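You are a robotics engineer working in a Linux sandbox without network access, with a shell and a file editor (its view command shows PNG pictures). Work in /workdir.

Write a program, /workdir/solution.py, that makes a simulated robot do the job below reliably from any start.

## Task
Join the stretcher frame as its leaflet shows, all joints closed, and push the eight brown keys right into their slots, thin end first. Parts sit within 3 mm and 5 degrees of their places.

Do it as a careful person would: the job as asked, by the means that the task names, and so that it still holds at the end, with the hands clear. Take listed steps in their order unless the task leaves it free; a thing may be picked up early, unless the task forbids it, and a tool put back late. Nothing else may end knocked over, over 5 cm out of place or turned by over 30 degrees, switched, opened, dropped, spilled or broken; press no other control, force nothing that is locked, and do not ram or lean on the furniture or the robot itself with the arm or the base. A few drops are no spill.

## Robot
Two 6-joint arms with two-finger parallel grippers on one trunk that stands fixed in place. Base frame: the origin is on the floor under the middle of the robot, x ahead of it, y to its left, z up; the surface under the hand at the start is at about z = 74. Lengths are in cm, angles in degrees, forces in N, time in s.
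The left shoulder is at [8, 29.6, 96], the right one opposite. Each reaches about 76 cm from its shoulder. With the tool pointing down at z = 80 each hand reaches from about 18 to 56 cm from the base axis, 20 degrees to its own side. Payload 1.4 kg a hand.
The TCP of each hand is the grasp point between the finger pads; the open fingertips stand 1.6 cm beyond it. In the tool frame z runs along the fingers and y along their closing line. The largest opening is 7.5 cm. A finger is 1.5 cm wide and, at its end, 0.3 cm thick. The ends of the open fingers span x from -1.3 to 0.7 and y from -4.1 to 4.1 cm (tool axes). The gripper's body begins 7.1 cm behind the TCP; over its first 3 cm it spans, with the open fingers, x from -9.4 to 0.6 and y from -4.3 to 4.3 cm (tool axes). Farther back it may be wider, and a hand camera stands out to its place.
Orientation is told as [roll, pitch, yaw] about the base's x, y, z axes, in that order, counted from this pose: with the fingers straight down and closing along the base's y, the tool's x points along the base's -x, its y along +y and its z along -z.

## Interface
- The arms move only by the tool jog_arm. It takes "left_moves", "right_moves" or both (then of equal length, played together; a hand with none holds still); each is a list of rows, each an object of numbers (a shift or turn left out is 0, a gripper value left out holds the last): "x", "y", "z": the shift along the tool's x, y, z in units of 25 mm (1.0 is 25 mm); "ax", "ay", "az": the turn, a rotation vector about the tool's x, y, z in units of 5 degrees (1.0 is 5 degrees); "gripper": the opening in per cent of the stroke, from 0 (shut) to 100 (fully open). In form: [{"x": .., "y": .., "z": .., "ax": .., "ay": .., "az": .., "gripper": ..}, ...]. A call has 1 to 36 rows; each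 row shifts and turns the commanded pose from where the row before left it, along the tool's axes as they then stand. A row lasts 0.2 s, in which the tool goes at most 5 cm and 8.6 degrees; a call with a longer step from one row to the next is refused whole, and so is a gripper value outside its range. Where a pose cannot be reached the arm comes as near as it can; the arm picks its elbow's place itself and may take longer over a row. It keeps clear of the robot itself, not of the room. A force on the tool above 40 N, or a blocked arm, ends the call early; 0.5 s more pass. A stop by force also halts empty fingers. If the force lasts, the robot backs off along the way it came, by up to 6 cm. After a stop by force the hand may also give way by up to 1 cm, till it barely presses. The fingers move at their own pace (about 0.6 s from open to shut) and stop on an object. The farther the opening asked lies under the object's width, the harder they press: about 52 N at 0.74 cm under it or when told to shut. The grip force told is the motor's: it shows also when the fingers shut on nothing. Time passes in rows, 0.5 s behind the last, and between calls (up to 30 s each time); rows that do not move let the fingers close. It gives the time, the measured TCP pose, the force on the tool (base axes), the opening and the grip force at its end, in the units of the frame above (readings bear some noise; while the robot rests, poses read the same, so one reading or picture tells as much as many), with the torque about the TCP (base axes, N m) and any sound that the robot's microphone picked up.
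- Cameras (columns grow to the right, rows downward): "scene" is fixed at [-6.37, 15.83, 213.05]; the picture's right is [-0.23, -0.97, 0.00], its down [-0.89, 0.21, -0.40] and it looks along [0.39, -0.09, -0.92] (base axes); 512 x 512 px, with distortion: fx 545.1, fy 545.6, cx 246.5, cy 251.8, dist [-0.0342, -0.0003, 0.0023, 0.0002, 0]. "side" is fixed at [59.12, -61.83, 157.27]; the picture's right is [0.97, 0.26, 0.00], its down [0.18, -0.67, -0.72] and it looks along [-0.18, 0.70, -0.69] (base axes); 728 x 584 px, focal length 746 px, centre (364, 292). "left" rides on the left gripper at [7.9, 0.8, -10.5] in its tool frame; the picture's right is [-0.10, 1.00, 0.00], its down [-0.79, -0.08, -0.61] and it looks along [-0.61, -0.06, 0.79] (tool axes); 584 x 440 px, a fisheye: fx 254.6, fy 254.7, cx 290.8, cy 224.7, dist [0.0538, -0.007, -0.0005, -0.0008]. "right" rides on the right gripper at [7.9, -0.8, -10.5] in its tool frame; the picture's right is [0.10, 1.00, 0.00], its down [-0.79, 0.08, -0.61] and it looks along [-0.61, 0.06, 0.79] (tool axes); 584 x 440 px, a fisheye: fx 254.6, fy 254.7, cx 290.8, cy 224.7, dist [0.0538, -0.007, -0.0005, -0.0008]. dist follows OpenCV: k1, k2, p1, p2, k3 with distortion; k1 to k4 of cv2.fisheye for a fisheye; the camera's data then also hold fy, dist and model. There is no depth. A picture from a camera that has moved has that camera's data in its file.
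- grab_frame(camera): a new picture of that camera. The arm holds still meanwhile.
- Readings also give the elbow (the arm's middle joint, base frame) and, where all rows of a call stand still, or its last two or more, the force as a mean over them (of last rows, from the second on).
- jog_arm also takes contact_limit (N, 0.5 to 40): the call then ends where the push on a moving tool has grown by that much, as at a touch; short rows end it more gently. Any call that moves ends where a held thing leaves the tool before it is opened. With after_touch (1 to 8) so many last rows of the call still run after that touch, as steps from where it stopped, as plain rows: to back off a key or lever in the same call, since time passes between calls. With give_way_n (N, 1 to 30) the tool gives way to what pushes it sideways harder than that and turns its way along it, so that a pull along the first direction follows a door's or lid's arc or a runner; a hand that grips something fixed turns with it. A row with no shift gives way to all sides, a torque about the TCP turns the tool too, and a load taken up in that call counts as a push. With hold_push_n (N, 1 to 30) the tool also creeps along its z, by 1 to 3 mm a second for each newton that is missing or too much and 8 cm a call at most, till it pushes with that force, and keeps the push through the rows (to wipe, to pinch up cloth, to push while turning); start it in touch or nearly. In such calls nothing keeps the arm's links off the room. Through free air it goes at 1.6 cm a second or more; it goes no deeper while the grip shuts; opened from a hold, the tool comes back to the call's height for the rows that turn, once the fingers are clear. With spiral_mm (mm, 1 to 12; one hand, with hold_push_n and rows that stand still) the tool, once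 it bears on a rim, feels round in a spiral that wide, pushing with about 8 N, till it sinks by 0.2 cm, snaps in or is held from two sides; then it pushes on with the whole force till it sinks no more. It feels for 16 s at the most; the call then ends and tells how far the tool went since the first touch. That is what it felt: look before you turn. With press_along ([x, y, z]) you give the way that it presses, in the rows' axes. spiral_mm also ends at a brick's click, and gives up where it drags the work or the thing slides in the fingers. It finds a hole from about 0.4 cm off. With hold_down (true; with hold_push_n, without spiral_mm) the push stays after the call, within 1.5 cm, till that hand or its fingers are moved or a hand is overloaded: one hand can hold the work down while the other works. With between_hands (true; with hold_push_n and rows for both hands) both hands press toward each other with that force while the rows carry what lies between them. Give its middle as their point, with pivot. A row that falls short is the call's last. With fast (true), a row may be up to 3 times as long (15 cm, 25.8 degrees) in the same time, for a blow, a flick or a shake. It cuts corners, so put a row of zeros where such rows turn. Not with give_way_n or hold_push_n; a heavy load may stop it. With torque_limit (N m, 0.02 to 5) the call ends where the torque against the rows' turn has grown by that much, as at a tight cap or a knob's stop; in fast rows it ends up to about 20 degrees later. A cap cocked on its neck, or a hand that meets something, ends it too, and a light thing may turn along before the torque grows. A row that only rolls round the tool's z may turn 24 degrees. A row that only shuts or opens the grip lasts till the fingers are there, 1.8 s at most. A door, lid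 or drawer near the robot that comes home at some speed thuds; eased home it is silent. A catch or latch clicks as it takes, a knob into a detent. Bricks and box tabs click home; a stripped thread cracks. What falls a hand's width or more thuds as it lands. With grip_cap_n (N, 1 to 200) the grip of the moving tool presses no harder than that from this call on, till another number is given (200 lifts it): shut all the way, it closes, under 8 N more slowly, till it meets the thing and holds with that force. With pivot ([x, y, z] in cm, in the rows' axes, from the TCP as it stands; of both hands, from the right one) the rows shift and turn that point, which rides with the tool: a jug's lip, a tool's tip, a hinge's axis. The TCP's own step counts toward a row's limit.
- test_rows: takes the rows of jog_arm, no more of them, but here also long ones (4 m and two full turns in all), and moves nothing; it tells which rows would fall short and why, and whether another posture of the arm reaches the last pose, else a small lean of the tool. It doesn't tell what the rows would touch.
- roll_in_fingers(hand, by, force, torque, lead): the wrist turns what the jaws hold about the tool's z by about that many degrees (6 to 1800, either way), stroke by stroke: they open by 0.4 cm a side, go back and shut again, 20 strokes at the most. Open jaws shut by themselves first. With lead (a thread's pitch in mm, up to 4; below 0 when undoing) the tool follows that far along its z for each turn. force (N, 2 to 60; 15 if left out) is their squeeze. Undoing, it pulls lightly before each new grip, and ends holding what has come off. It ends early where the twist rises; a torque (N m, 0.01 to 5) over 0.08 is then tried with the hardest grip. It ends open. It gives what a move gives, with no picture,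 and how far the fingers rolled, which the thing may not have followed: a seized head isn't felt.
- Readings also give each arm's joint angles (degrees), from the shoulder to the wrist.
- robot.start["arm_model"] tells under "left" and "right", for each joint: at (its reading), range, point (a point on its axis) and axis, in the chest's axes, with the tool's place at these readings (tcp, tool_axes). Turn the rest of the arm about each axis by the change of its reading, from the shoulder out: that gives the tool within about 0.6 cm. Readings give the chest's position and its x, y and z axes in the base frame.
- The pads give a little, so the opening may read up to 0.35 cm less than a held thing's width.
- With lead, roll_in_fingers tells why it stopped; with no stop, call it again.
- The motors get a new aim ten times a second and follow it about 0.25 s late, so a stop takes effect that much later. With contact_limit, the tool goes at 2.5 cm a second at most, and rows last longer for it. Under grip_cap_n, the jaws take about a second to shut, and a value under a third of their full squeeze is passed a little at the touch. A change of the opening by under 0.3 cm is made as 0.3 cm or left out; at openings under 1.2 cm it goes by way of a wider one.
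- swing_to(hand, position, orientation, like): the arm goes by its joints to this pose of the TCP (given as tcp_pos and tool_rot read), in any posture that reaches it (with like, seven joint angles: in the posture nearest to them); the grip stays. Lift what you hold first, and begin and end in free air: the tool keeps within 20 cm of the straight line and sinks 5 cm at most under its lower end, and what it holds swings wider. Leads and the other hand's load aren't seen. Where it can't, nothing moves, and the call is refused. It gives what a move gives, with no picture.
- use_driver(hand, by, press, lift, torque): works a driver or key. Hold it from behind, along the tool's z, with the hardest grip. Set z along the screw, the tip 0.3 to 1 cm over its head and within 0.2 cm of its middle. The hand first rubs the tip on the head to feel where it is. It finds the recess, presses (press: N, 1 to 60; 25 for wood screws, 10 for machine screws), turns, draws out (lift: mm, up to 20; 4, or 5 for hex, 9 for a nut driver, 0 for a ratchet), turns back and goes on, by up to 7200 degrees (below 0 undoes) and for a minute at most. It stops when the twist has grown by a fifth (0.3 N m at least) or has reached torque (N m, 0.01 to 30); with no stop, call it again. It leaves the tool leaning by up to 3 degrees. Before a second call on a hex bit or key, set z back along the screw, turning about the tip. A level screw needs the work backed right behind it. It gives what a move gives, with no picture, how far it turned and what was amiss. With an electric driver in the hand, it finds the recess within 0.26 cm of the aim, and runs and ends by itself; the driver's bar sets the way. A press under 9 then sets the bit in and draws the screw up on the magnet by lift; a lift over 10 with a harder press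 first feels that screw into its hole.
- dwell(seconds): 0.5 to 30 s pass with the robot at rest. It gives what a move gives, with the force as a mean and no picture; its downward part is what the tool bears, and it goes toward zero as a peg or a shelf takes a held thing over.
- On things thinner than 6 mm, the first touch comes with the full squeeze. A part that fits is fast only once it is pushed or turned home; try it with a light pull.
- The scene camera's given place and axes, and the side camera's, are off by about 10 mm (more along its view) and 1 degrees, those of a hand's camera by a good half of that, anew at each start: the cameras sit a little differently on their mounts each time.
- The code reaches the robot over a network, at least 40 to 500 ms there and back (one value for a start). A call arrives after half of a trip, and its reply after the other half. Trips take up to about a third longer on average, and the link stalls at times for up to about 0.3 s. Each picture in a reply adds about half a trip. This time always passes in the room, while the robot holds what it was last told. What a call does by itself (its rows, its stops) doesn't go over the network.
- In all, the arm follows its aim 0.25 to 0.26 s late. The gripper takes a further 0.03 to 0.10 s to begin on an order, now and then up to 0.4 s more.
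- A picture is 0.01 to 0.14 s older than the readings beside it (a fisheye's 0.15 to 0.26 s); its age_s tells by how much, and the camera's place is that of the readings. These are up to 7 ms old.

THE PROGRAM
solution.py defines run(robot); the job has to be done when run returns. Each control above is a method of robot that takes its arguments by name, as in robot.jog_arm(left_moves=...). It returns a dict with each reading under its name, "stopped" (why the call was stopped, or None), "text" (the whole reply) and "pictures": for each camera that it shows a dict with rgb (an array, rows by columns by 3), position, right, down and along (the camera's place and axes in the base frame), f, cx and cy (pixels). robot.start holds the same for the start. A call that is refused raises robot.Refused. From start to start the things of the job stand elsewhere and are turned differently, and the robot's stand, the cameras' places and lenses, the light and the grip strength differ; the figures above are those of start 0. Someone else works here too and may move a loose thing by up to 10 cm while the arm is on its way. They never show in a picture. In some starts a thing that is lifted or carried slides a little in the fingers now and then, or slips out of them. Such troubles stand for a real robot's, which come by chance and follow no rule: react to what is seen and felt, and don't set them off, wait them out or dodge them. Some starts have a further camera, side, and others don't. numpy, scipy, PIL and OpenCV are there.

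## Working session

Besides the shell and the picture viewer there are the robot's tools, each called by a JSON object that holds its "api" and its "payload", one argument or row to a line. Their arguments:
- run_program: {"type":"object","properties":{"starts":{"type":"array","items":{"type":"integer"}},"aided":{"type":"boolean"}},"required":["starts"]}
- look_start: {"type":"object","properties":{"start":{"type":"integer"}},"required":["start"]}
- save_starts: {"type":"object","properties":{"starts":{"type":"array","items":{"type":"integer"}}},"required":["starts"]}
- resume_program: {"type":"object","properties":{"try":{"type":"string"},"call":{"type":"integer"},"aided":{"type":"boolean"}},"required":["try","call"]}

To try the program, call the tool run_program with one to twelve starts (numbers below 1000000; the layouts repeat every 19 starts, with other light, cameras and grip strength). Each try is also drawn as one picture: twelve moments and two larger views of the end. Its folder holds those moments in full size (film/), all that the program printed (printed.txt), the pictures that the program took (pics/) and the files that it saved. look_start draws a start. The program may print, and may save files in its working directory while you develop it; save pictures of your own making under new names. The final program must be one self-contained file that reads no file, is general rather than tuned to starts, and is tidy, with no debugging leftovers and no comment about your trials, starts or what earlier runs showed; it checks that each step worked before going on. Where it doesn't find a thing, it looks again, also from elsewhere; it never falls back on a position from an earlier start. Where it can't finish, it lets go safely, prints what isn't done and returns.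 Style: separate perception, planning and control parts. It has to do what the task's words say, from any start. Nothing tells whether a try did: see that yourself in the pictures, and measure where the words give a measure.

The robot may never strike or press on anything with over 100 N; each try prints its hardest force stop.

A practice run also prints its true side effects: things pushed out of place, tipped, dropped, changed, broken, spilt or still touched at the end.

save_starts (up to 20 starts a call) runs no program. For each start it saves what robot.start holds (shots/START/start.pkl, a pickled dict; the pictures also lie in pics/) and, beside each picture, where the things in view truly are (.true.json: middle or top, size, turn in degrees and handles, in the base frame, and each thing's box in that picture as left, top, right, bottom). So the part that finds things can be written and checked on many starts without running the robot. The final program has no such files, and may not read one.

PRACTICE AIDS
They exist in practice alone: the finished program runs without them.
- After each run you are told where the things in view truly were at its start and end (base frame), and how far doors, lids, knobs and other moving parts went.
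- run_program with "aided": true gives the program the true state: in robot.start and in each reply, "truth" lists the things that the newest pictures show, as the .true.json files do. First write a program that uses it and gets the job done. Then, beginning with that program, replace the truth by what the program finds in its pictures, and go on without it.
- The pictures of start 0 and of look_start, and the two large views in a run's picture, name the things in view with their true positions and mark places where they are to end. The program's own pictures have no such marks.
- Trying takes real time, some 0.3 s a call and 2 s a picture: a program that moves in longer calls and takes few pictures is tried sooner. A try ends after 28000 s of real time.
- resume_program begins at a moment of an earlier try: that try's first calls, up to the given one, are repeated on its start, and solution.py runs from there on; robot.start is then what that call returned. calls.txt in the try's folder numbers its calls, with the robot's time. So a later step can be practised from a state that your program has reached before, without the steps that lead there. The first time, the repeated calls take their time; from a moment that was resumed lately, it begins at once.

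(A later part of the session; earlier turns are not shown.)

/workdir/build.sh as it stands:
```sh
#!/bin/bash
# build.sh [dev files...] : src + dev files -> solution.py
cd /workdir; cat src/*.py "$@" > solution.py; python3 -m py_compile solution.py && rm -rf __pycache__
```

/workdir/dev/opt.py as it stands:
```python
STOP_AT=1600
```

```bash
cd /workdir && cat src/80_job*
```

```text
# ======================================================================================
# The job
# ======================================================================================

MOST_STEPS = 160
SURE_FACING = 1.5


class Job:
    """Does, step by step, the first thing on the leaflet that is not yet seen to be done."""

    def __init__(self, robot):
        self.eyes = Eyes(robot)
        self.world, self.planner = self.eyes.world, Planner(self.eyes)
        self.skills = Skills(robot, self.planner)
        self.tries = Counter()
        self.tip_sides = {}         # to which side each bar that has rolled over is to be tipped
        self.frame = None           # known once the stamped bar lies at the site
        self.checked = False        # nothing was touched since the last look over the whole frame
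        self.keying = False         # the frame was seen to be closed, so the keys are next

    def may_try(self, limit, *what):
        self.tries[what] += 1
        return self.tries[what] <= limit

    def run(self):
        try:
            for _ in range(MOST_STEPS):
                try:
                    self.skills.recover(self.frame)
                    steps = (self.find_parts, self.get_acquainted, self.right_bars, self.join, self.key_up, self.close_up)
                    if not any(step() for step in steps):
                        break
                except Setback as setback:
                    self.note(setback)
        except GiveUp as reason:
            print("Stopped:", reason)
        self.finish()

    def note(self, setback):
        self.planner.shunned += self.skills.aimed
        if not self.may_try(40, "setback"):
            raise GiveUp(setback)

    def find_parts(self):
        """Looks for a lost part: where it last was, from the fixed camera, and then all over the bench."""
        for thing in self.world.all:
            if thing.lost and self.may_try(16, "find", thing):
                turn = self.tries["find", thing]
                near = thing if thing.pose is not None else self.world.rack
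                if turn % 4 == 2 or self.eyes.terrain is None:
                    self.skills.survey()
                elif turn in (1, 3, 7) and near.pose is not None:
                    self.skills.view(apply(level(near.pose, TABLE_Z), lattice((-8, 0, 8), (-8, 0, 8), [0])), height=88.0)
                else:
                    areas = lattice((38, 58), (-25, -5, 15, 35, 50), [TABLE_Z])
                    self.skills.view(areas[7 * turn % len(areas)] + lattice((-8, 0, 8), (-8, 0, 8), [0]), height=90.0)
                for other in self.world.things:
                    del self.tries["find", other]
                return True
            if thing.lost and thing.shape is not KEY:
                raise GiveUp("a part can't be found")
        return False

    def get_acquainted(self):
        """Looks closely at the parts with both hands, which also shows the arms' errors; then chooses the site."""
        world, eyes = self.world, self.eyes
        if self.planner.site is not None:
            return False
        for name, things in (("right", world.keys), ("left", world.longs + world.pieces)):
            if self.may_try(3, "first looks", name):
                points = np.array([thing.pose[:3, 3] for thing in things if not thing.lost] or [world.rack.pose[:3, 3]])
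                self.skills.view(points, names=[name], height=92.0 - 2 * self.tries["first looks", name])
                return True
        for thing in world.longs + world.pieces:
            known = eyes.stamp_known() if thing.shape is LONG else eyes.brace_known()
            if not known and self.may_try(2, "kind", thing):
                self.skills.view(apply(thing.pose, footprint(thing.shape) * (1, 1, -1)))
                return True
            if self.see_holes(thing, "first"):
                return True
        self.skills.survey()
        self.planner.choose_site()
        return True

    def see_holes(self, bar, occasion):
        """Looks at the face in which a bar's holes are believed to be, unless they were seen."""
        if bar.shape is BRACE or bar.facing >= SURE_FACING or not self.may_try(3, "holes", bar, occasion):
            return False
        holes = bar.shape.holes[np.abs(bar.shape.holes[:, 0]) < CORNER_AT - 1]
        self.skills.view(apply(bar.pose, holes), bar.pose[:3, 1], height=84.0)
        return True

    def right_bars(self):
        """Tips a bar that has rolled onto its side back, to the side from which it came."""
        for bar in self.world.longs + self.world.pieces:
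            if bar.shape is bar.shape.kind:
                self.tip_sides.pop(bar, None)
            elif not self.may_try(16, "tip", bar):
                raise GiveUp("a bar lies on its side")
            elif bar not in self.tip_sides:
                view = self.skills.view(apply(bar.pose, footprint(bar.shape) * (0.7, 1, -1)))
                self.tip_sides[bar] = 1 if holes_on_top(view, bar) else -1
                return True
            else:
                side = self.tip_sides[bar]
                way, zones = self.planner.tipping_for(bar, side)
                for blocker in self.planner.lying_in(zones, bar):
                    return self.bring(blocker, clear=zones)
                return self.bring(bar, [way], finish=functools.partial(self.skills.tip_over, side=side))
        return False

    def join(self):
        """The stamped bar, the short bars, the brace and the other long bar, in this order."""
        planner, frame = self.planner, Frame(self.world)
        stamped, closing = frame.stamped, frame.closing
        frame.keep_solid()
        off = difference(stamped.pose, planner.site)
        begun = any(map(frame.entered, frame.pieces)) and self.frame
        placed = begun or (norm(off[:2]) < (2.0 if self.frame else 0.4) and abs(off[5]) < (6 if self.frame else 1.5))
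        self.frame, planner.joined = (frame, frame.bars()) if placed else (None, [])
        planner.joined += [key for key in frame.keys if key.host]
        if not begun and closing in planner.lying_in(planner.lanes() + zones_at(LONG, planner.site)):
            return self.bring(closing, [[planner.waiting_place()]])
        if not placed:
            return self.bring(stamped, [[planner.site]])
        if not frame.entered(closing):
            if self.see_holes(stamped, "laid"):
                return True
            for piece in frame.pieces:
                if not frame.lined_up(piece, STAGING_GAP + 1.0):
                    return self.bring(piece, [[frame.place_of(piece, STAGING_GAP)]])
                if not frame.entered(piece):
                    return self.see_holes(piece, "laid") or self.slide(piece)
            if not self.checked:
                return self.look_over()
            piece = frame.astray()
            if piece and self.may_try(3, "straighten", piece, self.tries["slide", closing]):
                return self.slide(piece)
            if not frame.lined_up(closing, planner.wait - FRAME_DEPTH + 4):
                return self.bring(closing, [[planner.waiting_place()], [frame.place_of(closing, STAGING_GAP + 0.5)]])
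            return self.see_holes(closing, "laid") or self.slide(closing)
        if not self.keying:
            self.keying = not self.close_up()
            return True
        amiss = frame.openness() > 0.8 or abs(planner.drift(frame)) > 3
        return amiss and self.may_try(8, "press again") and self.press()

    def look_over(self):
        """Looks over the frame, one end after the other."""
        self.skills.jolt(self.frame)
        for side in (1, -1):
            self.skills.view(apply(self.frame.stamped.pose, lattice(side * np.array([13.2, 18.4]), (1.6, 15.2), [1])))
        self.checked = True
        return True

    def close_up(self):
        """Presses the frame shut if a joint is seen to be open."""
        if not self.checked:
            return self.look_over()
        allowed = 0.18 + 0.02 * self.tries["press", self.keying]
        return self.frame.openness() > allowed and self.may_try(5, "press", self.keying) and self.press()

    def press(self):
        self.checked = False
        bar, grasp, farther = self.planner.press_for(self.frame)
        if grasp.blockers:
            return self.bring(grasp.blockers[0], clear=zones_at(LONG, bar.pose, 1.0))
        self.skills.press(self.frame, bar, grasp, farther)
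        return True

    def slide(self, bar):
        frame = self.frame
        if not self.may_try(20, "slide", bar):
            raise GiveUp("a joint does not close")
        self.checked = False
        way = np.array([frame.place_of(bar, gap) for gap in np.linspace(0, frame.misfit(bar).gap, 4)])
        ends = [Zone(where, bar.shape.core[:2] + 0.2) for where in way]
        grasp = self.planner.hold_for([bar.pose, way[0]], holds_for(bar.shape)[0], bar)
        blockers = grasp.blockers + self.planner.lying_in(ends, bar, *frame.pieces, frame.closing)
        if blockers:
            return self.bring(blockers[0], clear=zones_at(bar.shape, way[0]) + zones_at(bar.shape, bar.pose, 1.0))
        self.skills.slide(frame, bar, grasp)
        return True

    def key_up(self):
        """The keys of the long bars, then those of the short bars."""
        frame, planner = self.frame, self.planner
        for number, (slot, depth) in enumerate(zip(frame.slots, frame.depths())):
            key = frame.key_in(slot)
            spare = [key for key in frame.keys if not key.lost and not key.host]
            if depth > KEY_HOME - 0.15 or not (key or spare) or not self.may_try(10, "slot", number):
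                continue
            self.checked = False
            if depth > KEY_HELD:
                grasp = planner.hold_for([slot.key_at(KEY_HOME)], squeezes_for(slot.corner), slot.bar, *frame.keys)
                self.skills.squeeze(frame, slot, key, grasp)
            elif key:
                grasp = planner.hold_for([key.pose, slot.key_at(KEY_ENTRY, True)], holds_for(KEY)[0], *frame.keys)
                self.skills.enter(self.skills.take(key, grasp.name, grasp.hold), frame, slot)
            else:
                key = min(spare, key=lambda k: norm(k.pose[:2, 3] - slot.key_at(0)[:2, 3]) + 20 * k.pose[2, 3]
                          + 30 * self.tries["take", k])
                self.bring(key, [[slot.key_at(KEY_READY, True), slot.key_at(KEY_ENTRY, True)]],
                           finish=lambda arm, _: self.skills.enter(arm, frame, slot))
            return True
        return False

    def bring(self, thing, goals=(), clear=(), finish=None):
        """One step toward getting a part to a goal or, without goals, out of the zones to keep clear.

        At the goal it is laid down, unless finish tells what to do there.
        """
        planner, skills = self.planner, self.skills
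        if len(clear) > 12:
            raise GiveUp("the parts block each other")
        if len(goals) and not finish:
            zones = zones_at(thing.shape, goals[0][0])
            for blocker in planner.lying_in(zones, thing):
                return self.bring(blocker, clear=zones)
        route = Route(planner, thing, goals, clear)
        if not np.isfinite(route.onward).any():
            raise Setback("no hand reaches the place for a part")
        most_skew = max(23 - 7 * self.tries["take", thing], 8)
        plan = route.grasp(most_skew)
        if not plan and thing.shape is KEY:
            self.tries["take", thing] += 1
            if self.tries["take", thing] % 2:
                skills.view(thing.pose[None, :3, 3])
            else:
                skills.drag(thing, *planner.drag_for(thing))
            return True
        plan = plan or planner.pull_for(thing, most_skew)
        if plan.blockers:
            around = [Zone(thing.pose, thing.shape.half[:2] + (2, 5))]
            return self.bring(plan.blockers[0], clear=[*clear, *around])
        if isinstance(plan, Pull):
            skills.pull(thing, plan)
            return True
        self.tries["take", thing] += 1
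        arm = skills.take(thing, plan.name, plan.hold)
        skills.lift(arm)
        del self.tries["take", thing]
        where, path, is_goal = route.destination(plan.name, thing.shape is not KEY or not plan.hold.skew)
        skills.carry(arm, path)
        (finish if is_goal and finish else skills.lay)(arm, where)
        return True

    def finish(self):
        """Leaves the hands empty and clear, and tells what is not done."""
        for _ in range(3):
            try:
                self.skills.recover(self.frame)
                self.skills.park(*HANDS)
                break
            except Setback:
                continue
        frame = self.frame
        if not frame or not all(map(frame.entered, frame.homes)):
            print("Not done: the frame is not joined, and the keys are not in.")
            return
        missing = (frame.depths() < KEY_HOME - 0.3).sum()
        if frame.openness() > 0.3:
            print("Not done: a joint is not closed.")
        if missing:
            print(f"Not done: {missing} of the keys are not right in.")


def run(robot):
    Job(robot).run()
```

```bash
cd /workdir && rm -rf runs/029_* runs/030_* && echo "STOP_AT=1800" > dev/opt.py && ./build.sh dev/harness.py dev/opt.py && cat dev/harness.py && cat dev/s.sh
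```

```text
# ---------------- development harness (not part of the final program) ----------------
import pickle,time,json,io,os,sys,traceback
np.set_printoptions(precision=2,suppress=True,linewidth=200)
LOG=open('log.txt','w',buffering=1)
def say(*a): print(*a,file=LOG)
def pp(p):
    e=Rotation.from_matrix(p[:3,:3]).as_euler('xyz',degrees=True);return f'[{p[0,3]:.2f} {p[1,3]:.2f} {p[2,3]:.2f}|{e[0]:.1f} {e[1]:.1f} {e[2]:.1f}]'
class Spy:
    def __init__(s,robot): s.robot=robot;s.n=0;s.start=robot.start;s.Refused=robot.Refused;s.last=robot.start;s.truth=None
    def __getattr__(s,name):
        f=getattr(s.robot,name)
        def g(**k):
            s.n+=1;r=f(**k);s.truth=r.get('truth') or s.truth
            if name=='jog_arm':
                s.last=r;h='left' if 'left_moves' in k else 'right'
                extra=[l for l in r['text'].split('\n') if l and not l.startswith(('left_','right_','chest','clock','left joints','right joints','stops so far','truth'))]
                say(f"      #{s.n} {h[0]} n={len(k[h+'_moves'])} t={r['clock']} p={r[h+'_tcp_pos']} r={r[h+'_tool_rot']} F={r[h+'_ft_force']} w={r[h+'_grip_width']} g={r[h+'_grip_force']}",'EVENT '+str(extra) if extra else '')
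            return r
        return g
R_LONG,R_SHORT,R_BRACE=ROLLED.values()
SHAPES=dict(LONG=LONG,SHORT=SHORT,BRACE=BRACE,KEY=KEY,RACK=RACK,R_LONG=R_LONG,R_SHORT=R_SHORT,R_BRACE=R_BRACE)
class _P(pickle.Pickler):
    def persistent_id(s,o):
        if isinstance(o,Spy): return ('robot',)
        if isinstance(o,Shape):
            for k,v in SHAPES.items():
                if v is o: return ('g',k)
        if isinstance(o,type) and globals().get(o.__name__) is o and o.__module__==World.__module__: return ('g',o.__name__)
class _U(pickle.Unpickler):
    def persistent_load(s,p): return s.robot if p[0]=='robot' else globals()[p[1]]
JOB=None;SPY=None
def nm(t):
    W=JOB.world
    return {LONG:'S' if t is max(W.longs,key=lambda b:b.stamp) else 'L',SHORT:'s',BRACE:'b',KEY:'k',RACK:'r'}[t.shape.kind]+str(W.all.index(t))+('R' if t.shape is not t.shape.kind else '')
def show(a):
    if isinstance(a,Thing): return nm(a)+(pp(a.pose) if a.pose is not None else '')
    if isinstance(a,Arm): return a.name
    if isinstance(a,Hold): z=a.tool[:3,2];return f'hold(at{a.tool[0,3]+1.6*z[0]:.1f} flip{int(a.tool[0,0]>0)} p{np.degrees(np.arcsin(z[0])):.0f} sk{a.skew})'
    if isinstance(a,(Grasp,Pull)): return a.name+' '+show(a.hold)+f' c{a.cost:.1f}'
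    if isinstance(a,Slot): return f'slot({nm(a.bar)},{a.at})'
    if isinstance(a,np.ndarray): return pp(a) if a.shape==(4,4) else str(a.mean(0)) if a.ndim==2 else str(a)
    if isinstance(a,(str,float,int)): return str(a)
    return ''
def truth_of(t):
    names={LONG:'stretcher bar',SHORT:'short',BRACE:'brace',KEY:'canvas key',RACK:'key rest'}
    c=[x for x in SPY.truth or [] if names[t.shape.kind] in x['name'] and (t.shape.kind is not LONG or 'short' not in x['name'])]
    if not c: return ''
    x=min(c,key=lambda x:norm(x['centre']-t.pose[:3,3]));return f" T{x['centre']} {x['yaw']}"
def dump(view,name):
    im=cv2.resize(view.rgb.astype(np.uint8)[...,::-1],None,fx=2,fy=2,interpolation=cv2.INTER_CUBIC)
    o=getattr(view,'outline',None)
    if o is not None and hasattr(o,'target'):
        for p,k in zip(o.target-o.error[:,None]*o.normals,o.good):
            cv2.circle(im,tuple(np.rint(((p+.5)*2-.5)*16).astype(int).tolist()),14,(255,0,0) if k else (0,0,255),-1,cv2.LINE_AA,4)
    os.makedirs('fit',exist_ok=True);cv2.imwrite(f'fit/{name}.jpg',im,[1,80])
def trace_calls(cls,names,indent):
    for name in names:
        def make(name,f):
            def g(self,*a,**k):
                say(indent+name,*filter(None,map(show,a)));return f(self,*a,**k)
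            return g
        setattr(cls,name,make(name,getattr(cls,name)))
trace_calls(Skills,'survey view take lay pull slide line_up ease straighten glide enter advance aim squeeze put_down press square_up drag tip_over'.split(),'  ')
trace_calls(Job,['bring','close_up'],' ')
_look=Eyes.look
def look(self,camera):
    t=time.process_time();v=_look(self,camera);W=self.world;dump(v,f'{SPY.n:03d}_{camera}')
    out=f'    look {SPY.n} {camera} {time.process_time()-t:.1f}s '+' '.join(f'{nm(t)}:{t.matched}/{t.shown}'+('' if t in v.seen else '!') for t in W.things if t.shown>5 and (t.shape is not KEY or t.holder or t.share<.6))
    out+=''.join(' LOST '+nm(t) for t in W.all if t.lost)
    F=JOB.frame
    for t in W.things:
        if t.holder:
            out+=f'\n      held {nm(t)} {pp(t.pose)} grip {pp(t.grip)}{truth_of(t)}'
            if F and t in F.homes and F.lined_up(t,7): out+=f' misfit {np.array(F.misfit(t))} off {F.off_line(t):.2f} S {pp(F.stamped.pose)}'
            if F and t.shape is LONG and F.entered(F.closing): out+=f' RACK {F.racking():.2f} gap {F.widest_gap():.2f}'
            if F and t.shape is KEY:
                s=min(F.slots,key=lambda s:norm(s.tip_of(t)))
                if norm(s.tip_of(t))<4: out+=f' tip {s.tip_of(t)} open {F.openness():.2f}'
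    say(out);return v
Eyes.look=look
_note=Job.note
def note(self,e):
    say('SETBACK',SPY.n,e,[f.name for f in traceback.extract_tb(e.__traceback__)][1:]);_note(self,e)
Job.note=note
def status():
    F=JOB.frame
    if not F: return ' '.join(f'{nm(t)}({t.pose[0,3]:.1f},{t.pose[1,3]:.1f},{yaw_of(t.pose):.0f})f{t.facing:.1f}' for t in JOB.world.longs+JOB.world.pieces if not t.lost)
    return ' '.join(f'{nm(b)}{np.array(F.misfit(b))}' for b in F.homes if F.lined_up(b,7))+' keys '+' '.join(f'{s.tip_of(F.key_in(s))[0]:.2f}' for s in F.slots if F.key_in(s))
_find=Job.find_parts
def find_parts(self):
    say(f'STEP {SPY.n} t={SPY.last["clock"]}',status());os.makedirs('ck',exist_ok=True)
    with open(f'ck/{SPY.n:04d}.pkl','wb') as f: _P(f).dump((SPY.n,self))
    if globals().get('STOP_AT') and SPY.n>STOP_AT: raise GiveUp('dev stop')
    return _find(self)
Job.find_parts=find_parts
def verdict(tr):
    g=lambda w:[np.array(x['centre'][:2]) for x in tr if w(x['name'])]
    try:
        S,=g(lambda n:'stamped' in n);L,=g(lambda n:n.startswith('long'));a,b=g(lambda n:'short' in n);u=unit(a-b)
        return f'gap {norm(L-S)-16.8:.2f} rack {(L-S)@u:.2f}'
    except Exception as e: return repr(e)
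def run(robot):
    global JOB,SPY
    SPY=Spy(robot);t=time.time()
    try:
        if globals().get('RESUME'):
            u=_U(open(RESUME,'rb'));u.robot=SPY;SPY.n,JOB=u.load()
        else: JOB=Job(SPY)
        JOB.run();say('END',SPY.n,status(),f'{time.time()-t:.0f}s cpu {time.process_time():.0f}')
        tr=robot.grab_frame(camera="scene").get("truth")
        if tr: say("TRUE",verdict(tr))
    except Exception:
        say('CRASH',traceback.format_exc());print('CRASH')
#!/bin/bash
# s.sh run : one line per run, with distinct setbacks
for d in /workdir/runs/$1*; do echo "== $(basename $d) $(grep -E '^(END|CRASH)' $d/log.txt | cut -c1-210)"; grep '^SETBACK' $d/log.txt | sed "s/, 'g'//g; s/'//g" | awk '{n=$2;$1="";$2="";k=substr($0,1,60) substr($0,index($0,"["));if(!(k in c)){o[++m]=k};c[k]++;if(c[k]<5)a[k]=a[k]" "n} END{for(i=1;i<=m;i++)print "   " c[o[i]]"x @"a[o[i]]":" o[i]}' | cut -c1-200; done
```

{"api": "run_program", "payload": {
  "starts": [3,9,10,11,12,13,16,17,18,5,2,0],
  "aided": true
}}

```text
start 3: the program ran to its end; ended at 2242 s after 1198 calls; force stops 0; side effects: none; picture: runs/032_start3/film.png
truly, at the start (base frame, cm): stamped stretcher bar middle [54.6, 14.2, 75.7], turned -89.0 degrees; long stretcher bar middle [25.6, 5.6, 75.7], turned 88.0 degrees; short stretcher bar middle [39.2, 13.3, 75.7], turned 83.0 degrees; short stretcher bar middle [34.6, 39.1, 75.7], turned -111.0 degrees; cross brace middle [55.2, 39.6, 75.7], turned -93.0 degrees; canvas key middle [36.1, -10.6, 75.9], turned 177.0 degrees; canvas key middle [35.7, -18.6, 75.9], turned 177.0 degrees; canvas key middle [41.3, -10.9, 75.9], turned 177.0 degrees; canvas key middle [40.9, -18.9, 75.9], turned 177.0 degrees; canvas key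 middle [46.5, -11.2, 75.9], turned 177.0 degrees; canvas key middle [46.1, -19.2, 75.9], turned 177.0 degrees; canvas key middle [51.7, -11.5, 75.9], turned 177.0 degrees; canvas key middle [51.3, -19.5, 75.9], turned 177.0 degrees; paint box middle [43.8, -47.0, 75.3], turned -90.0 degrees; green small tube middle [44.4, -40.4, 75.4], turned -90.0 degrees; yellow small tube middle [44.4, -53.6, 75.4], turned 90.0 degrees
truly, at the end (base frame, cm): stamped stretcher bar middle [47.3, 19.8, 75.7], turned -90.0 degrees; long stretcher bar middle [30.4, 19.9, 75.7], turned 90.0 degrees; short stretcher bar middle [38.8, 1.4, 75.7], turned 90.0 degrees; short stretcher bar middle [38.9, 38.2, 75.7], turned -90.0 degrees; cross brace middle [38.8, 19.8, 75.7], turned -90.0 degrees; canvas key middle [32.1, 6.6, 75.7], turned 84.0 degrees; canvas key middle [35.6, 3.1, 75.7], turned 179.0 degrees; canvas key middle [45.6, 33.0, 75.7], turned -90.0 degrees; canvas key middle [40.3, 33.0, 76.5], turned -10.0 degrees; canvas key middle [45.5, 6.5, 75.7], turned -85.0 degrees; canvas key middle [42.2, 35.1, 74.7], turned -149.0 degrees; canvas key middle [32.1, 33.1, 75.7], turned 88.0 degrees; canvas key middle [35.7, 36.5, 75.7], turned 1.0 degrees; dipper cup middle [29.0, 56.5, 75.7], turned 90.0 degrees; dipper cup middle [37.0, 56.5, 75.7], turned 90.0 degrees; star knob middle [36.5, 65.0, 74.7], turned 90.0 degrees
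Not done: 2 of the keys are not right in.

start 9: the program ran to its end; ended at 1964 s after 1064 calls; force stops 0; side effects: none; picture: runs/032_start9/film.png
truly, at the start (base frame, cm): stamped stretcher bar middle [64.3, 7.3, 75.7], turned 91.0 degrees; long stretcher bar middle [31.5, 17.7, 75.7], turned 93.0 degrees; short stretcher bar middle [47.3, 15.2, 75.7], turned 73.0 degrees; short stretcher bar middle [43.2, 47.9, 75.7], turned 102.0 degrees; cross brace middle [57.3, 39.1, 75.7], turned 76.0 degrees; canvas key middle [33.5, -15.4, 75.9], turned -174.0 degrees; canvas key middle [34.3, -23.3, 75.9], turned -174.0 degrees; canvas key middle [38.7, -14.8, 75.9], turned -174.0 degrees; canvas key middle [39.5, -22.8, 75.9], turned -174.0 degrees; canvas key middle [43.9, -14.3, 75.9], turned -174.0 degrees; canvas key middle [44.7, -22.3, 75.9], turned -174.0 degrees; canvas key middle [49.0, -13.8, 75.9], turned -174.0 degrees; canvas key middle [49.9, -21.7, 75.9], turned -174.0 degrees; key rest middle [41.7, -19.0, 74.8], turned -84.0 degrees; green small tube middle [49.4, -40.4, 75.4], turned -90.0 degrees; black small tube middle [54.6, -40.4, 75.4], turned -90.0 degrees
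truly, at the end (base frame, cm): stamped stretcher bar middle [51.1, 25.4, 75.7], turned -90.0 degrees; long stretcher bar middle [34.3, 25.4, 75.7], turned 90.0 degrees; short stretcher bar middle [42.8, 7.0, 75.7], turned 90.0 degrees; short stretcher bar middle [42.7, 43.8, 75.7], turned -90.0 degrees; cross brace middle [42.7, 25.4, 75.7], turned 90.0 degrees; canvas key middle [36.0, 38.6, 75.7], turned 90.0 degrees; canvas key middle [45.9, 42.1, 75.7], turned 0.0 degrees; canvas key middle [36.0, 12.2, 75.7], turned 90.0 degrees; canvas key middle [39.5, 42.1, 75.7], turned 1.0 degrees; canvas key middle [49.4, 12.3, 75.7], turned -91.0 degrees; canvas key middle [39.6, 8.7, 75.7], turned 179.0 degrees; canvas key middle [49.4, 38.6, 75.7], turned -90.0 degrees; canvas key middle [45.9, 8.8, 75.7], turned -179.0 degrees; dipper cup middle [34.0, 56.5, 75.7], turned 90.0 degrees; dipper cup middle [42.0, 56.5, 75.7], turned 90.0 degrees; head rail middle [34.0, 68.5, 74.6], turned -90.0 degrees

start 10: the program ran to its end; ended at 1652 s after 880 calls; force stops 0; side effects: none; picture: runs/032_start10/film.png
truly, at the start (base frame, cm): stamped stretcher bar middle [65.2, -2.2, 75.7], turned -80.0 degrees; long stretcher bar middle [42.9, 13.4, 75.7], turned 79.0 degrees; short stretcher bar middle [43.2, 38.5, 75.7], turned -89.0 degrees; short stretcher bar middle [40.1, 45.8, 75.7], turned 94.0 degrees; cross brace middle [72.9, 43.8, 75.7], turned 77.0 degrees; canvas key middle [34.8, -12.1, 75.9], turned 179.0 degrees; canvas key middle [34.7, -20.1, 75.9], turned 179.0 degrees; canvas key middle [40.0, -12.2, 75.9], turned 179.0 degrees; canvas key middle [39.9, -20.2, 75.9], turned 179.0 degrees; canvas key middle [45.2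, -12.2, 75.9], turned 179.0 degrees; canvas key middle [45.1, -20.2, 75.9], turned 179.0 degrees; canvas key middle [50.4, -12.3, 75.9], turned 179.0 degrees; canvas key middle [50.3, -20.3, 75.9], turned 179.0 degrees; key rest middle [42.6, -16.6, 74.8], turned -91.0 degrees; green small tube middle [49.4, -40.4, 75.4], turned -90.0 degrees; black small tube middle [54.6, -40.4, 75.4], turned -90.0 degrees
truly, at the end (base frame, cm): stamped stretcher bar middle [50.4, 22.4, 75.7], turned -91.0 degrees; long stretcher bar middle [33.6, 22.8, 75.7], turned 89.0 degrees; short stretcher bar middle [42.4, 41.0, 75.7], turned -92.0 degrees; short stretcher bar middle [41.6, 4.2, 75.7], turned 88.0 degrees; cross brace middle [42.0, 22.6, 75.7], turned 88.0 degrees; canvas key middle [35.6, 36.0, 75.7], turned 88.0 degrees; canvas key middle [39.1, 39.4, 75.7], turned 0.0 degrees; canvas key middle [35.0, 9.6, 75.7], turned 89.0 degrees; canvas key middle [38.5, 6.0, 75.7], turned 176.0 degrees; canvas key middle [49.0, 35.6, 75.7], turned -91.0 degrees; canvas key middle [44.8, 5.8, 75.7], turned 178.0 degrees; canvas key middle [48.5, 9.2, 75.7], turned -91.0 degrees; canvas key middle [45.5, 39.2, 75.7], turned -2.0 degrees; dipper cup middle [34.0, 56.5, 75.7], turned 90.0 degrees; head rail middle [34.0, 68.5, 74.6], turned -90.0 degrees; dipper cup middle [42.0, 56.5, 75.7], turned 90.0 degrees

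start 11: the program ran to its end; ended at 1538 s after 1004 calls; force stops 0; side effects: none; picture: runs/032_start11/film.png
truly, at the start (base frame, cm): stamped stretcher bar middle [64.0, 10.1, 75.7], turned -79.0 degrees; long stretcher bar middle [34.3, -6.2, 75.7], turned 92.0 degrees; short stretcher bar middle [37.1, 39.2, 75.7], turned 165.0 degrees; short stretcher bar middle [49.3, 15.5, 75.7], turned 134.0 degrees; cross brace middle [58.5, 41.9, 75.7], turned 19.0 degrees; canvas key middle [43.7, -15.1, 75.9], turned 180.0 degrees; canvas key middle [43.7, -23.1, 75.9], turned -180.0 degrees; canvas key middle [48.9, -15.1, 75.9], turned 180.0 degrees; canvas key middle [48.9, -23.1, 75.9], turned -180.0 degrees; canvas key middle [54.1, -15.1, 75.9], turned 180.0 degrees; canvas key middle [54.1, -23.1, 75.9], turned -180.0 degrees; canvas key middle [59.3, -15.1, 75.9], turned 180.0 degrees; canvas key middle [59.3, -23.1, 75.9], turned -180.0 degrees; key rest middle [51.5, -19.5, 74.8], turned -90.0 degrees; green small tube middle [54.4, -40.4, 75.4], turned -90.0 degrees; black small tube middle [59.6, -40.4, 75.4], turned -90.0 degrees
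truly, at the end (base frame, cm): stamped stretcher bar middle [58.5, 28.2, 75.7], turned -89.0 degrees; long stretcher bar middle [41.7, 27.8, 75.7], turned 91.0 degrees; short stretcher bar middle [49.7, 46.4, 75.7], turned -89.0 degrees; short stretcher bar middle [50.6, 9.6, 75.7], turned 91.0 degrees; cross brace middle [50.1, 28.0, 75.7], turned 91.0 degrees; canvas key middle [43.7, 14.7, 75.7], turned 91.0 degrees; canvas key middle [46.5, 44.6, 75.7], turned 3.0 degrees; canvas key middle [57.1, 15.0, 75.7], turned -89.0 degrees; canvas key middle [47.3, 11.2, 75.7], turned 180.0 degrees; canvas key middle [56.5, 41.3, 75.7], turned -88.0 degrees; canvas key middle [53.7, 11.4, 75.7], turned -177.0 degrees; canvas key middle [43.1, 41.1, 75.7], turned 90.0 degrees; canvas key middle [52.9, 44.8, 75.7], turned 0.0 degrees; dipper cup middle [39.0, 56.5, 75.7], turned 90.0 degrees; head rail middle [39.0, 68.5, 74.6], turned -90.0 degrees; dipper cup middle [47.0, 56.5, 75.7], turned 90.0 degrees

start 12: the program ran to its end; ended at 1788 s after 882 calls; force stops 0; side effects: none; picture: runs/032_start12/film.png
truly, at the start (base frame, cm): stamped stretcher bar middle [55.9, 17.9, 75.7], turned -94.0 degrees; long stretcher bar middle [27.6, 24.7, 75.7], turned 90.0 degrees; short stretcher bar middle [40.8, 21.0, 75.7], turned -65.0 degrees; short stretcher bar middle [49.5, 51.7, 75.7], turned 121.0 degrees; cross brace middle [40.7, 37.6, 75.7], turned 101.0 degrees; canvas key middle [40.6, -10.8, 75.9], turned 180.0 degrees; canvas key middle [40.6, -18.8, 75.9], turned 180.0 degrees; canvas key middle [45.8, -10.9, 75.9], turned 180.0 degrees; canvas key middle [45.8, -18.9, 75.9], turned 180.0 degrees; canvas key middle [51.0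, -10.9, 75.9], turned 180.0 degrees; canvas key middle [51.0, -18.9, 75.9], turned 180.0 degrees; canvas key middle [56.2, -10.9, 75.9], turned 180.0 degrees; canvas key middle [56.2, -18.9, 75.9], turned 180.0 degrees; paint box middle [43.8, -42.0, 75.3], turned -90.0 degrees; yellow small tube middle [44.4, -48.6, 75.4], turned 90.0 degrees; green small tube middle [44.4, -35.4, 75.4], turned -90.0 degrees
truly, at the end (base frame, cm): stamped stretcher bar middle [46.4, 17.4, 75.7], turned -88.0 degrees; long stretcher bar middle [29.5, 17.1, 75.7], turned 92.0 degrees; short stretcher bar middle [38.4, -1.1, 75.7], turned 91.0 degrees; short stretcher bar middle [37.5, 35.7, 75.7], turned -89.0 degrees; cross brace middle [38.0, 17.3, 75.7], turned 91.0 degrees; canvas key middle [44.3, 30.5, 75.7], turned -89.0 degrees; canvas key middle [41.6, 0.6, 75.7], turned -179.0 degrees; canvas key middle [45.0, 4.1, 75.7], turned -88.0 degrees; canvas key middle [35.2, 0.5, 75.7], turned 180.0 degrees; canvas key middle [31.6, 3.9, 75.7], turned 87.0 degrees; canvas key middle [34.3, 33.8, 75.7], turned 2.0 degrees; canvas key middle [30.8, 30.3, 75.7], turned 90.0 degrees; canvas key middle [40.7, 34.0, 75.7], turned 1.0 degrees; dipper cup middle [29.0, 61.5, 75.7], turned 90.0 degrees; dipper cup middle [37.0, 61.5, 75.7], turned 90.0 degrees; head rail middle [29.0, 73.5, 74.6], turned -90.0 degrees

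start 13: the program ran to its end; ended at 1539 s after 950 calls; force stops 0; side effects: none; picture: runs/032_start13/film.png
truly, at the start (base frame, cm): stamped stretcher bar middle [67.3, -15.2, 75.7], turned 90.0 degrees; long stretcher bar middle [35.2, -0.3, 75.7], turned 90.0 degrees; short stretcher bar middle [50.1, 33.5, 75.7], turned -10.0 degrees; short stretcher bar middle [45.3, -0.6, 75.7], turned 30.0 degrees; cross brace middle [63.2, 32.3, 75.7], turned 8.0 degrees; canvas key middle [44.4, -23.0, 75.9], turned 176.0 degrees; canvas key middle [43.9, -31.0, 75.9], turned 176.0 degrees; canvas key middle [49.6, -23.4, 75.9], turned 176.0 degrees; canvas key middle [49.1, -31.4, 75.9], turned 176.0 degrees; canvas key middle [54.8, -23.8, 75.9], turned 176.0 degrees; canvas key middle [54.2, -31.8, 75.9], turned 176.0 degrees; canvas key middle [60.0, -24.1, 75.9], turned 176.0 degrees; canvas key middle [59.4, -32.1, 75.9], turned 176.0 degrees; dipper cup middle [39.0, 46.5, 75.7], turned 90.0 degrees; dipper cup middle [47.0, 46.5, 75.7], turned 90.0 degrees; head rail middle [39.0, 58.5, 74.6], turned -90.0 degrees
truly, at the end (base frame, cm): stamped stretcher bar middle [57.0, 3.3, 75.7], turned -89.0 degrees; long stretcher bar middle [40.1, 3.0, 75.7], turned 91.0 degrees; short stretcher bar middle [48.3, 21.6, 75.7], turned -89.0 degrees; short stretcher bar middle [49.0, -15.2, 75.7], turned 91.0 degrees; cross brace middle [48.6, 3.2, 75.7], turned 91.0 degrees; canvas key middle [42.1, -10.1, 75.7], turned 91.0 degrees; canvas key middle [45.7, -13.6, 75.7], turned -180.0 degrees; canvas key middle [55.1, 16.4, 75.7], turned -90.0 degrees; canvas key middle [52.1, -13.5, 75.7], turned -179.0 degrees; canvas key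 middle [55.5, -9.9, 75.7], turned -89.0 degrees; canvas key middle [45.1, 19.8, 75.7], turned 1.0 degrees; canvas key middle [41.6, 16.3, 75.7], turned 91.0 degrees; canvas key middle [51.5, 19.9, 75.7], turned 0.0 degrees; dipper cup middle [39.0, 46.5, 75.7], turned 90.0 degrees; head rail middle [39.0, 58.5, 74.6], turned -90.0 degrees; star knob middle [46.5, 55.0, 74.7], turned 90.0 degrees

start 16: the program ran to its end; ended at 2156 s after 1103 calls; force stops 0; side effects: none; picture: runs/032_start16/film.png
truly, at the start (base frame, cm): stamped stretcher bar middle [70.5, -4.1, 75.7], turned -92.0 degrees; long stretcher bar middle [43.0, -5.2, 75.7], turned -93.0 degrees; short stretcher bar middle [56.1, 21.3, 75.7], turned -161.0 degrees; short stretcher bar middle [54.5, -11.9, 75.7], turned -24.0 degrees; cross brace middle [71.7, 24.3, 75.7], turned -109.0 degrees; canvas key middle [43.4, -30.9, 75.9], turned 178.0 degrees; canvas key middle [43.2, -38.9, 75.9], turned 178.0 degrees; canvas key middle [48.6, -31.0, 75.9], turned 178.0 degrees; canvas key middle [48.4, -39.0, 75.9], turned 178.0 degrees; canvas key middle [53.8, -31.2, 75.9], turned 178.0 degrees; canvas key middle [53.6, -39.2, 75.9], turned 178.0 degrees; canvas key middle [59.0, -31.4, 75.9], turned 178.0 degrees; canvas key middle [58.8, -39.4, 75.9], turned 178.0 degrees; key rest middle [51.1, -35.5, 74.8], turned -92.0 degrees; green small tube middle [54.4, -55.4, 75.4], turned -90.0 degrees; black small tube middle [59.6, -55.4, 75.4], turned -90.0 degrees
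truly, at the end (base frame, cm): stamped stretcher bar middle [56.7, -2.0, 75.7], turned -89.0 degrees; long stretcher bar middle [39.9, -2.3, 75.7], turned 91.0 degrees; short stretcher bar middle [47.9, 16.2, 75.7], turned -89.0 degrees; short stretcher bar middle [48.6, -20.6, 75.7], turned 91.0 degrees; cross brace middle [48.3, -2.2, 75.7], turned -89.0 degrees; canvas key middle [41.8, -15.5, 75.7], turned 91.0 degrees; canvas key middle [45.4, -18.9, 75.7], turned -179.0 degrees; canvas key middle [55.2, -15.2, 75.7], turned -89.0 degrees; canvas key middle [51.8, -18.8, 75.7], turned -179.0 degrees; canvas key middle [54.7, 11.2, 75.7], turned -90.0 degrees; canvas key middle [44.8, 14.5, 75.7], turned 2.0 degrees; canvas key middle [41.4, 10.9, 75.7], turned 90.0 degrees; canvas key middle [51.1, 14.6, 75.7], turned 1.0 degrees; head rail middle [39.0, 53.5, 74.6], turned -90.0 degrees; dipper cup middle [39.0, 41.5, 75.7], turned 90.0 degrees; star knob middle [46.5, 50.0, 74.7], turned 90.0 degrees

start 17: the program ran to its end; ended at 1717 s after 971 calls; force stops 0; side effects: none; picture: runs/032_start17/film.png
truly, at the start (base frame, cm): stamped stretcher bar middle [62.4, 5.4, 75.7], turned -87.0 degrees; long stretcher bar middle [35.7, 7.6, 75.7], turned 83.0 degrees; short stretcher bar middle [40.5, 31.5, 75.7], turned -90.0 degrees; short stretcher bar middle [43.4, 41.1, 75.7], turned 92.0 degrees; cross brace middle [50.8, 18.9, 75.7], turned -159.0 degrees; canvas key middle [38.0, -20.4, 75.9], turned -173.0 degrees; canvas key middle [39.0, -28.3, 75.9], turned -173.0 degrees; canvas key middle [43.2, -19.7, 75.9], turned -173.0 degrees; canvas key middle [44.1, -27.7, 75.9], turned -173.0 degrees; canvas key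 middle [48.3, -19.1, 75.9], turned -173.0 degrees; canvas key middle [49.3, -27.0, 75.9], turned -173.0 degrees; canvas key middle [53.5, -18.5, 75.9], turned -173.0 degrees; canvas key middle [54.5, -26.4, 75.9], turned -173.0 degrees; dipper cup middle [34.0, 51.5, 75.7], turned 90.0 degrees; dipper cup middle [42.0, 51.5, 75.7], turned 90.0 degrees; head rail middle [34.0, 63.5, 74.6], turned -90.0 degrees
truly, at the end (base frame, cm): stamped stretcher bar middle [51.7, 26.3, 75.7], turned -87.0 degrees; long stretcher bar middle [34.9, 25.4, 75.7], turned 93.0 degrees; short stretcher bar middle [42.3, 44.2, 75.7], turned -87.0 degrees; short stretcher bar middle [44.3, 7.5, 75.7], turned 93.0 degrees; cross brace middle [43.3, 25.9, 75.7], turned -87.0 degrees; canvas key middle [35.9, 38.7, 75.7], turned 93.0 degrees; canvas key middle [45.5, 42.7, 75.7], turned 2.0 degrees; canvas key middle [37.3, 12.3, 75.7], turned 93.0 degrees; canvas key middle [41.0, 9.0, 75.7], turned -178.0 degrees; canvas key middle [50.7, 13.0, 75.7], turned -87.0 degrees; canvas key middle [39.2, 42.3, 75.7], turned 4.0 degrees; canvas key middle [49.3, 39.4, 75.7], turned -87.0 degrees; canvas key middle [47.3, 9.4, 75.7], turned -177.0 degrees; dipper cup middle [34.0, 51.5, 75.7], turned 90.0 degrees; head rail middle [34.0, 63.5, 74.6], turned -90.0 degrees; dipper cup middle [42.0, 51.5, 75.7], turned 90.0 degrees

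start 18: the program ran to its end; ended at 1321 s after 854 calls; force stops 0; side effects: none; picture: runs/032_start18/film.png
truly, at the start (base frame, cm): stamped stretcher bar middle [63.5, -4.3, 75.7], turned -92.0 degrees; long stretcher bar middle [35.0, -2.9, 75.7], turned 90.0 degrees; short stretcher bar middle [49.5, 15.1, 75.7], turned -83.0 degrees; short stretcher bar middle [56.2, 28.8, 75.7], turned 161.0 degrees; cross brace middle [52.3, -0.8, 75.7], turned -39.0 degrees; canvas key middle [41.3, -29.8, 75.9], turned 178.0 degrees; canvas key middle [41.0, -37.8, 75.9], turned 178.0 degrees; canvas key middle [46.5, -30.0, 75.9], turned 178.0 degrees; canvas key middle [46.2, -38.0, 75.9], turned 178.0 degrees; canvas key middle [51.7, -30.1, 75.9], turned 178.0 degrees; canvas key middle [51.4, -38.1, 75.9], turned 178.0 degrees; canvas key middle [56.9, -30.3, 75.9], turned 178.0 degrees; canvas key middle [56.6, -38.3, 75.9], turned 178.0 degrees; key rest middle [48.9, -34.5, 74.8], turned -92.0 degrees; green small tube middle [54.4, -55.4, 75.4], turned -90.0 degrees; dipper cup middle [39.0, 41.5, 75.7], turned 90.0 degrees
truly, at the end (base frame, cm): stamped stretcher bar middle [58.7, -2.7, 75.7], turned -92.0 degrees; long stretcher bar middle [41.8, -2.0, 75.7], turned 88.0 degrees; short stretcher bar middle [51.0, 16.0, 75.7], turned -92.0 degrees; short stretcher bar middle [49.6, -20.7, 75.7], turned 88.0 degrees; cross brace middle [50.3, -2.4, 75.7], turned -92.0 degrees; canvas key middle [44.0, 11.1, 75.7], turned 87.0 degrees; canvas key middle [47.8, 14.4, 75.7], turned -2.0 degrees; canvas key middle [43.0, -15.3, 75.7], turned 88.0 degrees; canvas key middle [46.4, -18.9, 75.7], turned 177.0 degrees; canvas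 key middle [57.5, 10.5, 75.7], turned -92.0 degrees; canvas key middle [52.8, -19.1, 75.7], turned 180.0 degrees; canvas key middle [56.5, -15.9, 75.7], turned -92.0 degrees; canvas key middle [56.6, -38.3, 75.9], turned 178.0 degrees; head rail middle [39.0, 53.5, 74.6], turned -90.0 degrees; dipper cup middle [39.0, 41.5, 75.7], turned 90.0 degrees; star knob middle [46.5, 50.0, 74.7], turned 90.0 degrees
Not done: 1 of the keys are not right in.

start 5: the program ran to its end; ended at 1630 s after 994 calls; force stops 0; side effects: none; picture: runs/032_start5/film.png
truly, at the start (base frame, cm): stamped stretcher bar middle [69.1, -4.3, 75.7], turned 99.0 degrees; long stretcher bar middle [30.4, -2.4, 75.7], turned 88.0 degrees; short stretcher bar middle [54.7, 20.3, 75.7], turned 92.0 degrees; short stretcher bar middle [44.7, 30.9, 75.7], turned 92.0 degrees; cross brace middle [52.6, 3.3, 75.7], turned 142.0 degrees; canvas key middle [40.7, -23.6, 75.9], turned -156.0 degrees; canvas key middle [44.0, -30.9, 75.9], turned -156.0 degrees; canvas key middle [45.5, -21.5, 75.9], turned -156.0 degrees; canvas key middle [48.7, -28.8, 75.9], turned -156.0 degrees; canvas key middle [50.3, -19.4, 75.9], turned -156.0 degrees; canvas key middle [53.5, -26.7, 75.9], turned -156.0 degrees; canvas key middle [55.0, -17.3, 75.9], turned -156.0 degrees; canvas key middle [58.2, -24.6, 75.9], turned -156.0 degrees; green small tube middle [49.4, -55.4, 75.4], turned -90.0 degrees; paint box middle [48.8, -62.0, 75.3], turned -90.0 degrees; yellow small tube middle [49.4, -68.6, 75.4], turned 90.0 degrees
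truly, at the end (base frame, cm): stamped stretcher bar middle [50.7, 16.8, 75.7], turned -88.0 degrees; long stretcher bar middle [33.9, 16.2, 75.7], turned 92.0 degrees; short stretcher bar middle [41.5, 34.8, 75.7], turned -88.0 degrees; short stretcher bar middle [43.1, -1.9, 75.7], turned 92.0 degrees; cross brace middle [42.3, 16.5, 75.7], turned 92.0 degrees; canvas key middle [35.1, 29.4, 75.7], turned 92.0 degrees; canvas key middle [44.8, 33.2, 75.7], turned 2.0 degrees; canvas key middle [36.2, 3.1, 75.7], turned 92.0 degrees; canvas key middle [38.4, 33.0, 75.7], turned 4.0 degrees; canvas key middle [49.6, 3.5, 75.7], turned -87.0 degrees; canvas key middle [39.8, -0.3, 75.7], turned -180.0 degrees; canvas key middle [48.4, 29.9, 75.7], turned -88.0 degrees; canvas key middle [46.2, -0.1, 75.7], turned -178.0 degrees; head rail middle [34.0, 53.5, 74.6], turned -90.0 degrees; dipper cup middle [34.0, 41.5, 75.7], turned 90.0 degrees; star knob middle [41.5, 50.0, 74.7], turned 90.0 degrees

start 2: the program ran to its end; ended at 1466 s after 925 calls; force stops 0; side effects: none; picture: runs/032_start2/film.png
truly, at the start (base frame, cm): stamped stretcher bar middle [61.9, 2.1, 75.7], turned -91.0 degrees; long stretcher bar middle [34.0, 1.1, 75.7], turned 90.0 degrees; short stretcher bar middle [48.1, -5.4, 75.7], turned 64.0 degrees; short stretcher bar middle [43.1, 34.0, 75.7], turned 103.0 degrees; cross brace middle [64.7, 32.3, 75.7], turned 132.0 degrees; canvas key middle [39.5, -25.9, 75.9], turned -178.0 degrees; canvas key middle [39.7, -33.9, 75.9], turned -178.0 degrees; canvas key middle [44.7, -25.7, 75.9], turned -178.0 degrees; canvas key middle [44.9, -33.7, 75.9], turned -178.0 degrees; canvas key middle [49.9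, -25.6, 75.9], turned -178.0 degrees; canvas key middle [50.1, -33.5, 75.9], turned -178.0 degrees; canvas key middle [55.1, -25.4, 75.9], turned -178.0 degrees; canvas key middle [55.3, -33.4, 75.9], turned -178.0 degrees; key rest middle [47.4, -30.1, 74.8], turned -88.0 degrees; green small tube middle [49.4, -50.4, 75.4], turned -90.0 degrees; black small tube middle [54.6, -50.4, 75.4], turned -90.0 degrees
truly, at the end (base frame, cm): stamped stretcher bar middle [51.7, 3.0, 75.7], turned -90.0 degrees; long stretcher bar middle [34.9, 3.0, 75.7], turned 90.0 degrees; short stretcher bar middle [43.3, -15.4, 75.7], turned 90.0 degrees; short stretcher bar middle [43.3, 21.4, 75.7], turned -90.0 degrees; cross brace middle [43.3, 3.0, 75.7], turned 90.0 degrees; canvas key middle [36.6, -10.2, 75.7], turned 90.0 degrees; canvas key middle [40.1, -13.7, 75.7], turned 179.0 degrees; canvas key middle [50.0, -10.3, 75.7], turned -90.0 degrees; canvas key middle [46.5, -13.7, 75.7], turned -179.0 degrees; canvas key middle [50.0, 16.1, 75.7], turned -90.0 degrees; canvas key middle [40.2, 19.7, 75.7], turned 2.0 degrees; canvas key middle [36.6, 16.2, 75.7], turned 90.0 degrees; canvas key middle [46.6, 19.7, 75.7], turned 0.0 degrees; dipper cup middle [34.0, 46.5, 75.7], turned 90.0 degrees; head rail middle [34.0, 58.5, 74.6], turned -90.0 degrees; star knob middle [41.5, 55.0, 74.7], turned 90.0 degrees

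start 0: the program ran to its end; ended at 1622 s after 1038 calls; force stops 0; side effects: none; picture: runs/032_start0/film.png
truly, at the start (base frame, cm): stamped stretcher bar middle [63.6, 36.6, 75.7], turned -105.0 degrees; long stretcher bar middle [31.4, 15.6, 75.7], turned 93.0 degrees; short stretcher bar middle [50.4, 9.7, 75.7], turned 176.0 degrees; short stretcher bar middle [48.7, 46.9, 75.7], turned -33.0 degrees; cross brace middle [45.0, 23.0, 75.7], turned 84.0 degrees; canvas key middle [39.1, -7.5, 75.9], turned -177.0 degrees; canvas key middle [39.5, -15.5, 75.9], turned -177.0 degrees; canvas key middle [44.3, -7.2, 75.9], turned -177.0 degrees; canvas key middle [44.7, -15.2, 75.9], turned -177.0 degrees; canvas key middle [49.5, -7.0, 75.9], turned -177.0 degrees; canvas key middle [49.9, -14.9, 75.9], turned -177.0 degrees; canvas key middle [54.6, -6.7, 75.9], turned -177.0 degrees; canvas key middle [55.0, -14.7, 75.9], turned -177.0 degrees; paint box middle [48.8, -42.0, 75.3], turned -90.0 degrees; green small tube middle [49.4, -35.4, 75.4], turned -90.0 degrees; yellow small tube middle [49.4, -48.6, 75.4], turned 90.0 degrees
truly, at the end (base frame, cm): stamped stretcher bar middle [52.2, 26.0, 75.7], turned -93.0 degrees; long stretcher bar middle [35.4, 27.0, 75.7], turned 87.0 degrees; short stretcher bar middle [42.8, 8.2, 75.7], turned 87.0 degrees; short stretcher bar middle [44.9, 44.9, 75.7], turned -93.0 degrees; cross brace middle [43.9, 26.5, 75.7], turned 87.0 degrees; canvas key middle [36.4, 13.8, 75.7], turned 87.0 degrees; canvas key middle [39.7, 10.1, 75.7], turned 176.0 degrees; canvas key middle [49.8, 13.0, 75.7], turned -95.0 degrees; canvas key middle [41.6, 43.4, 75.7], turned -2.0 degrees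; canvas key middle [51.3, 39.3, 75.7], turned -94.0 degrees; canvas key middle [46.1, 9.7, 75.7], turned 177.0 degrees; canvas key middle [37.9, 40.1, 75.7], turned 87.0 degrees; canvas key middle [48.0, 43.0, 75.7], turned -3.0 degrees; dipper cup middle [34.0, 61.5, 75.7], turned 90.0 degrees; dipper cup middle [42.0, 61.5, 75.7], turned 90.0 degrees; head rail middle [34.0, 73.5, 74.6], turned -90.0 degrees
```

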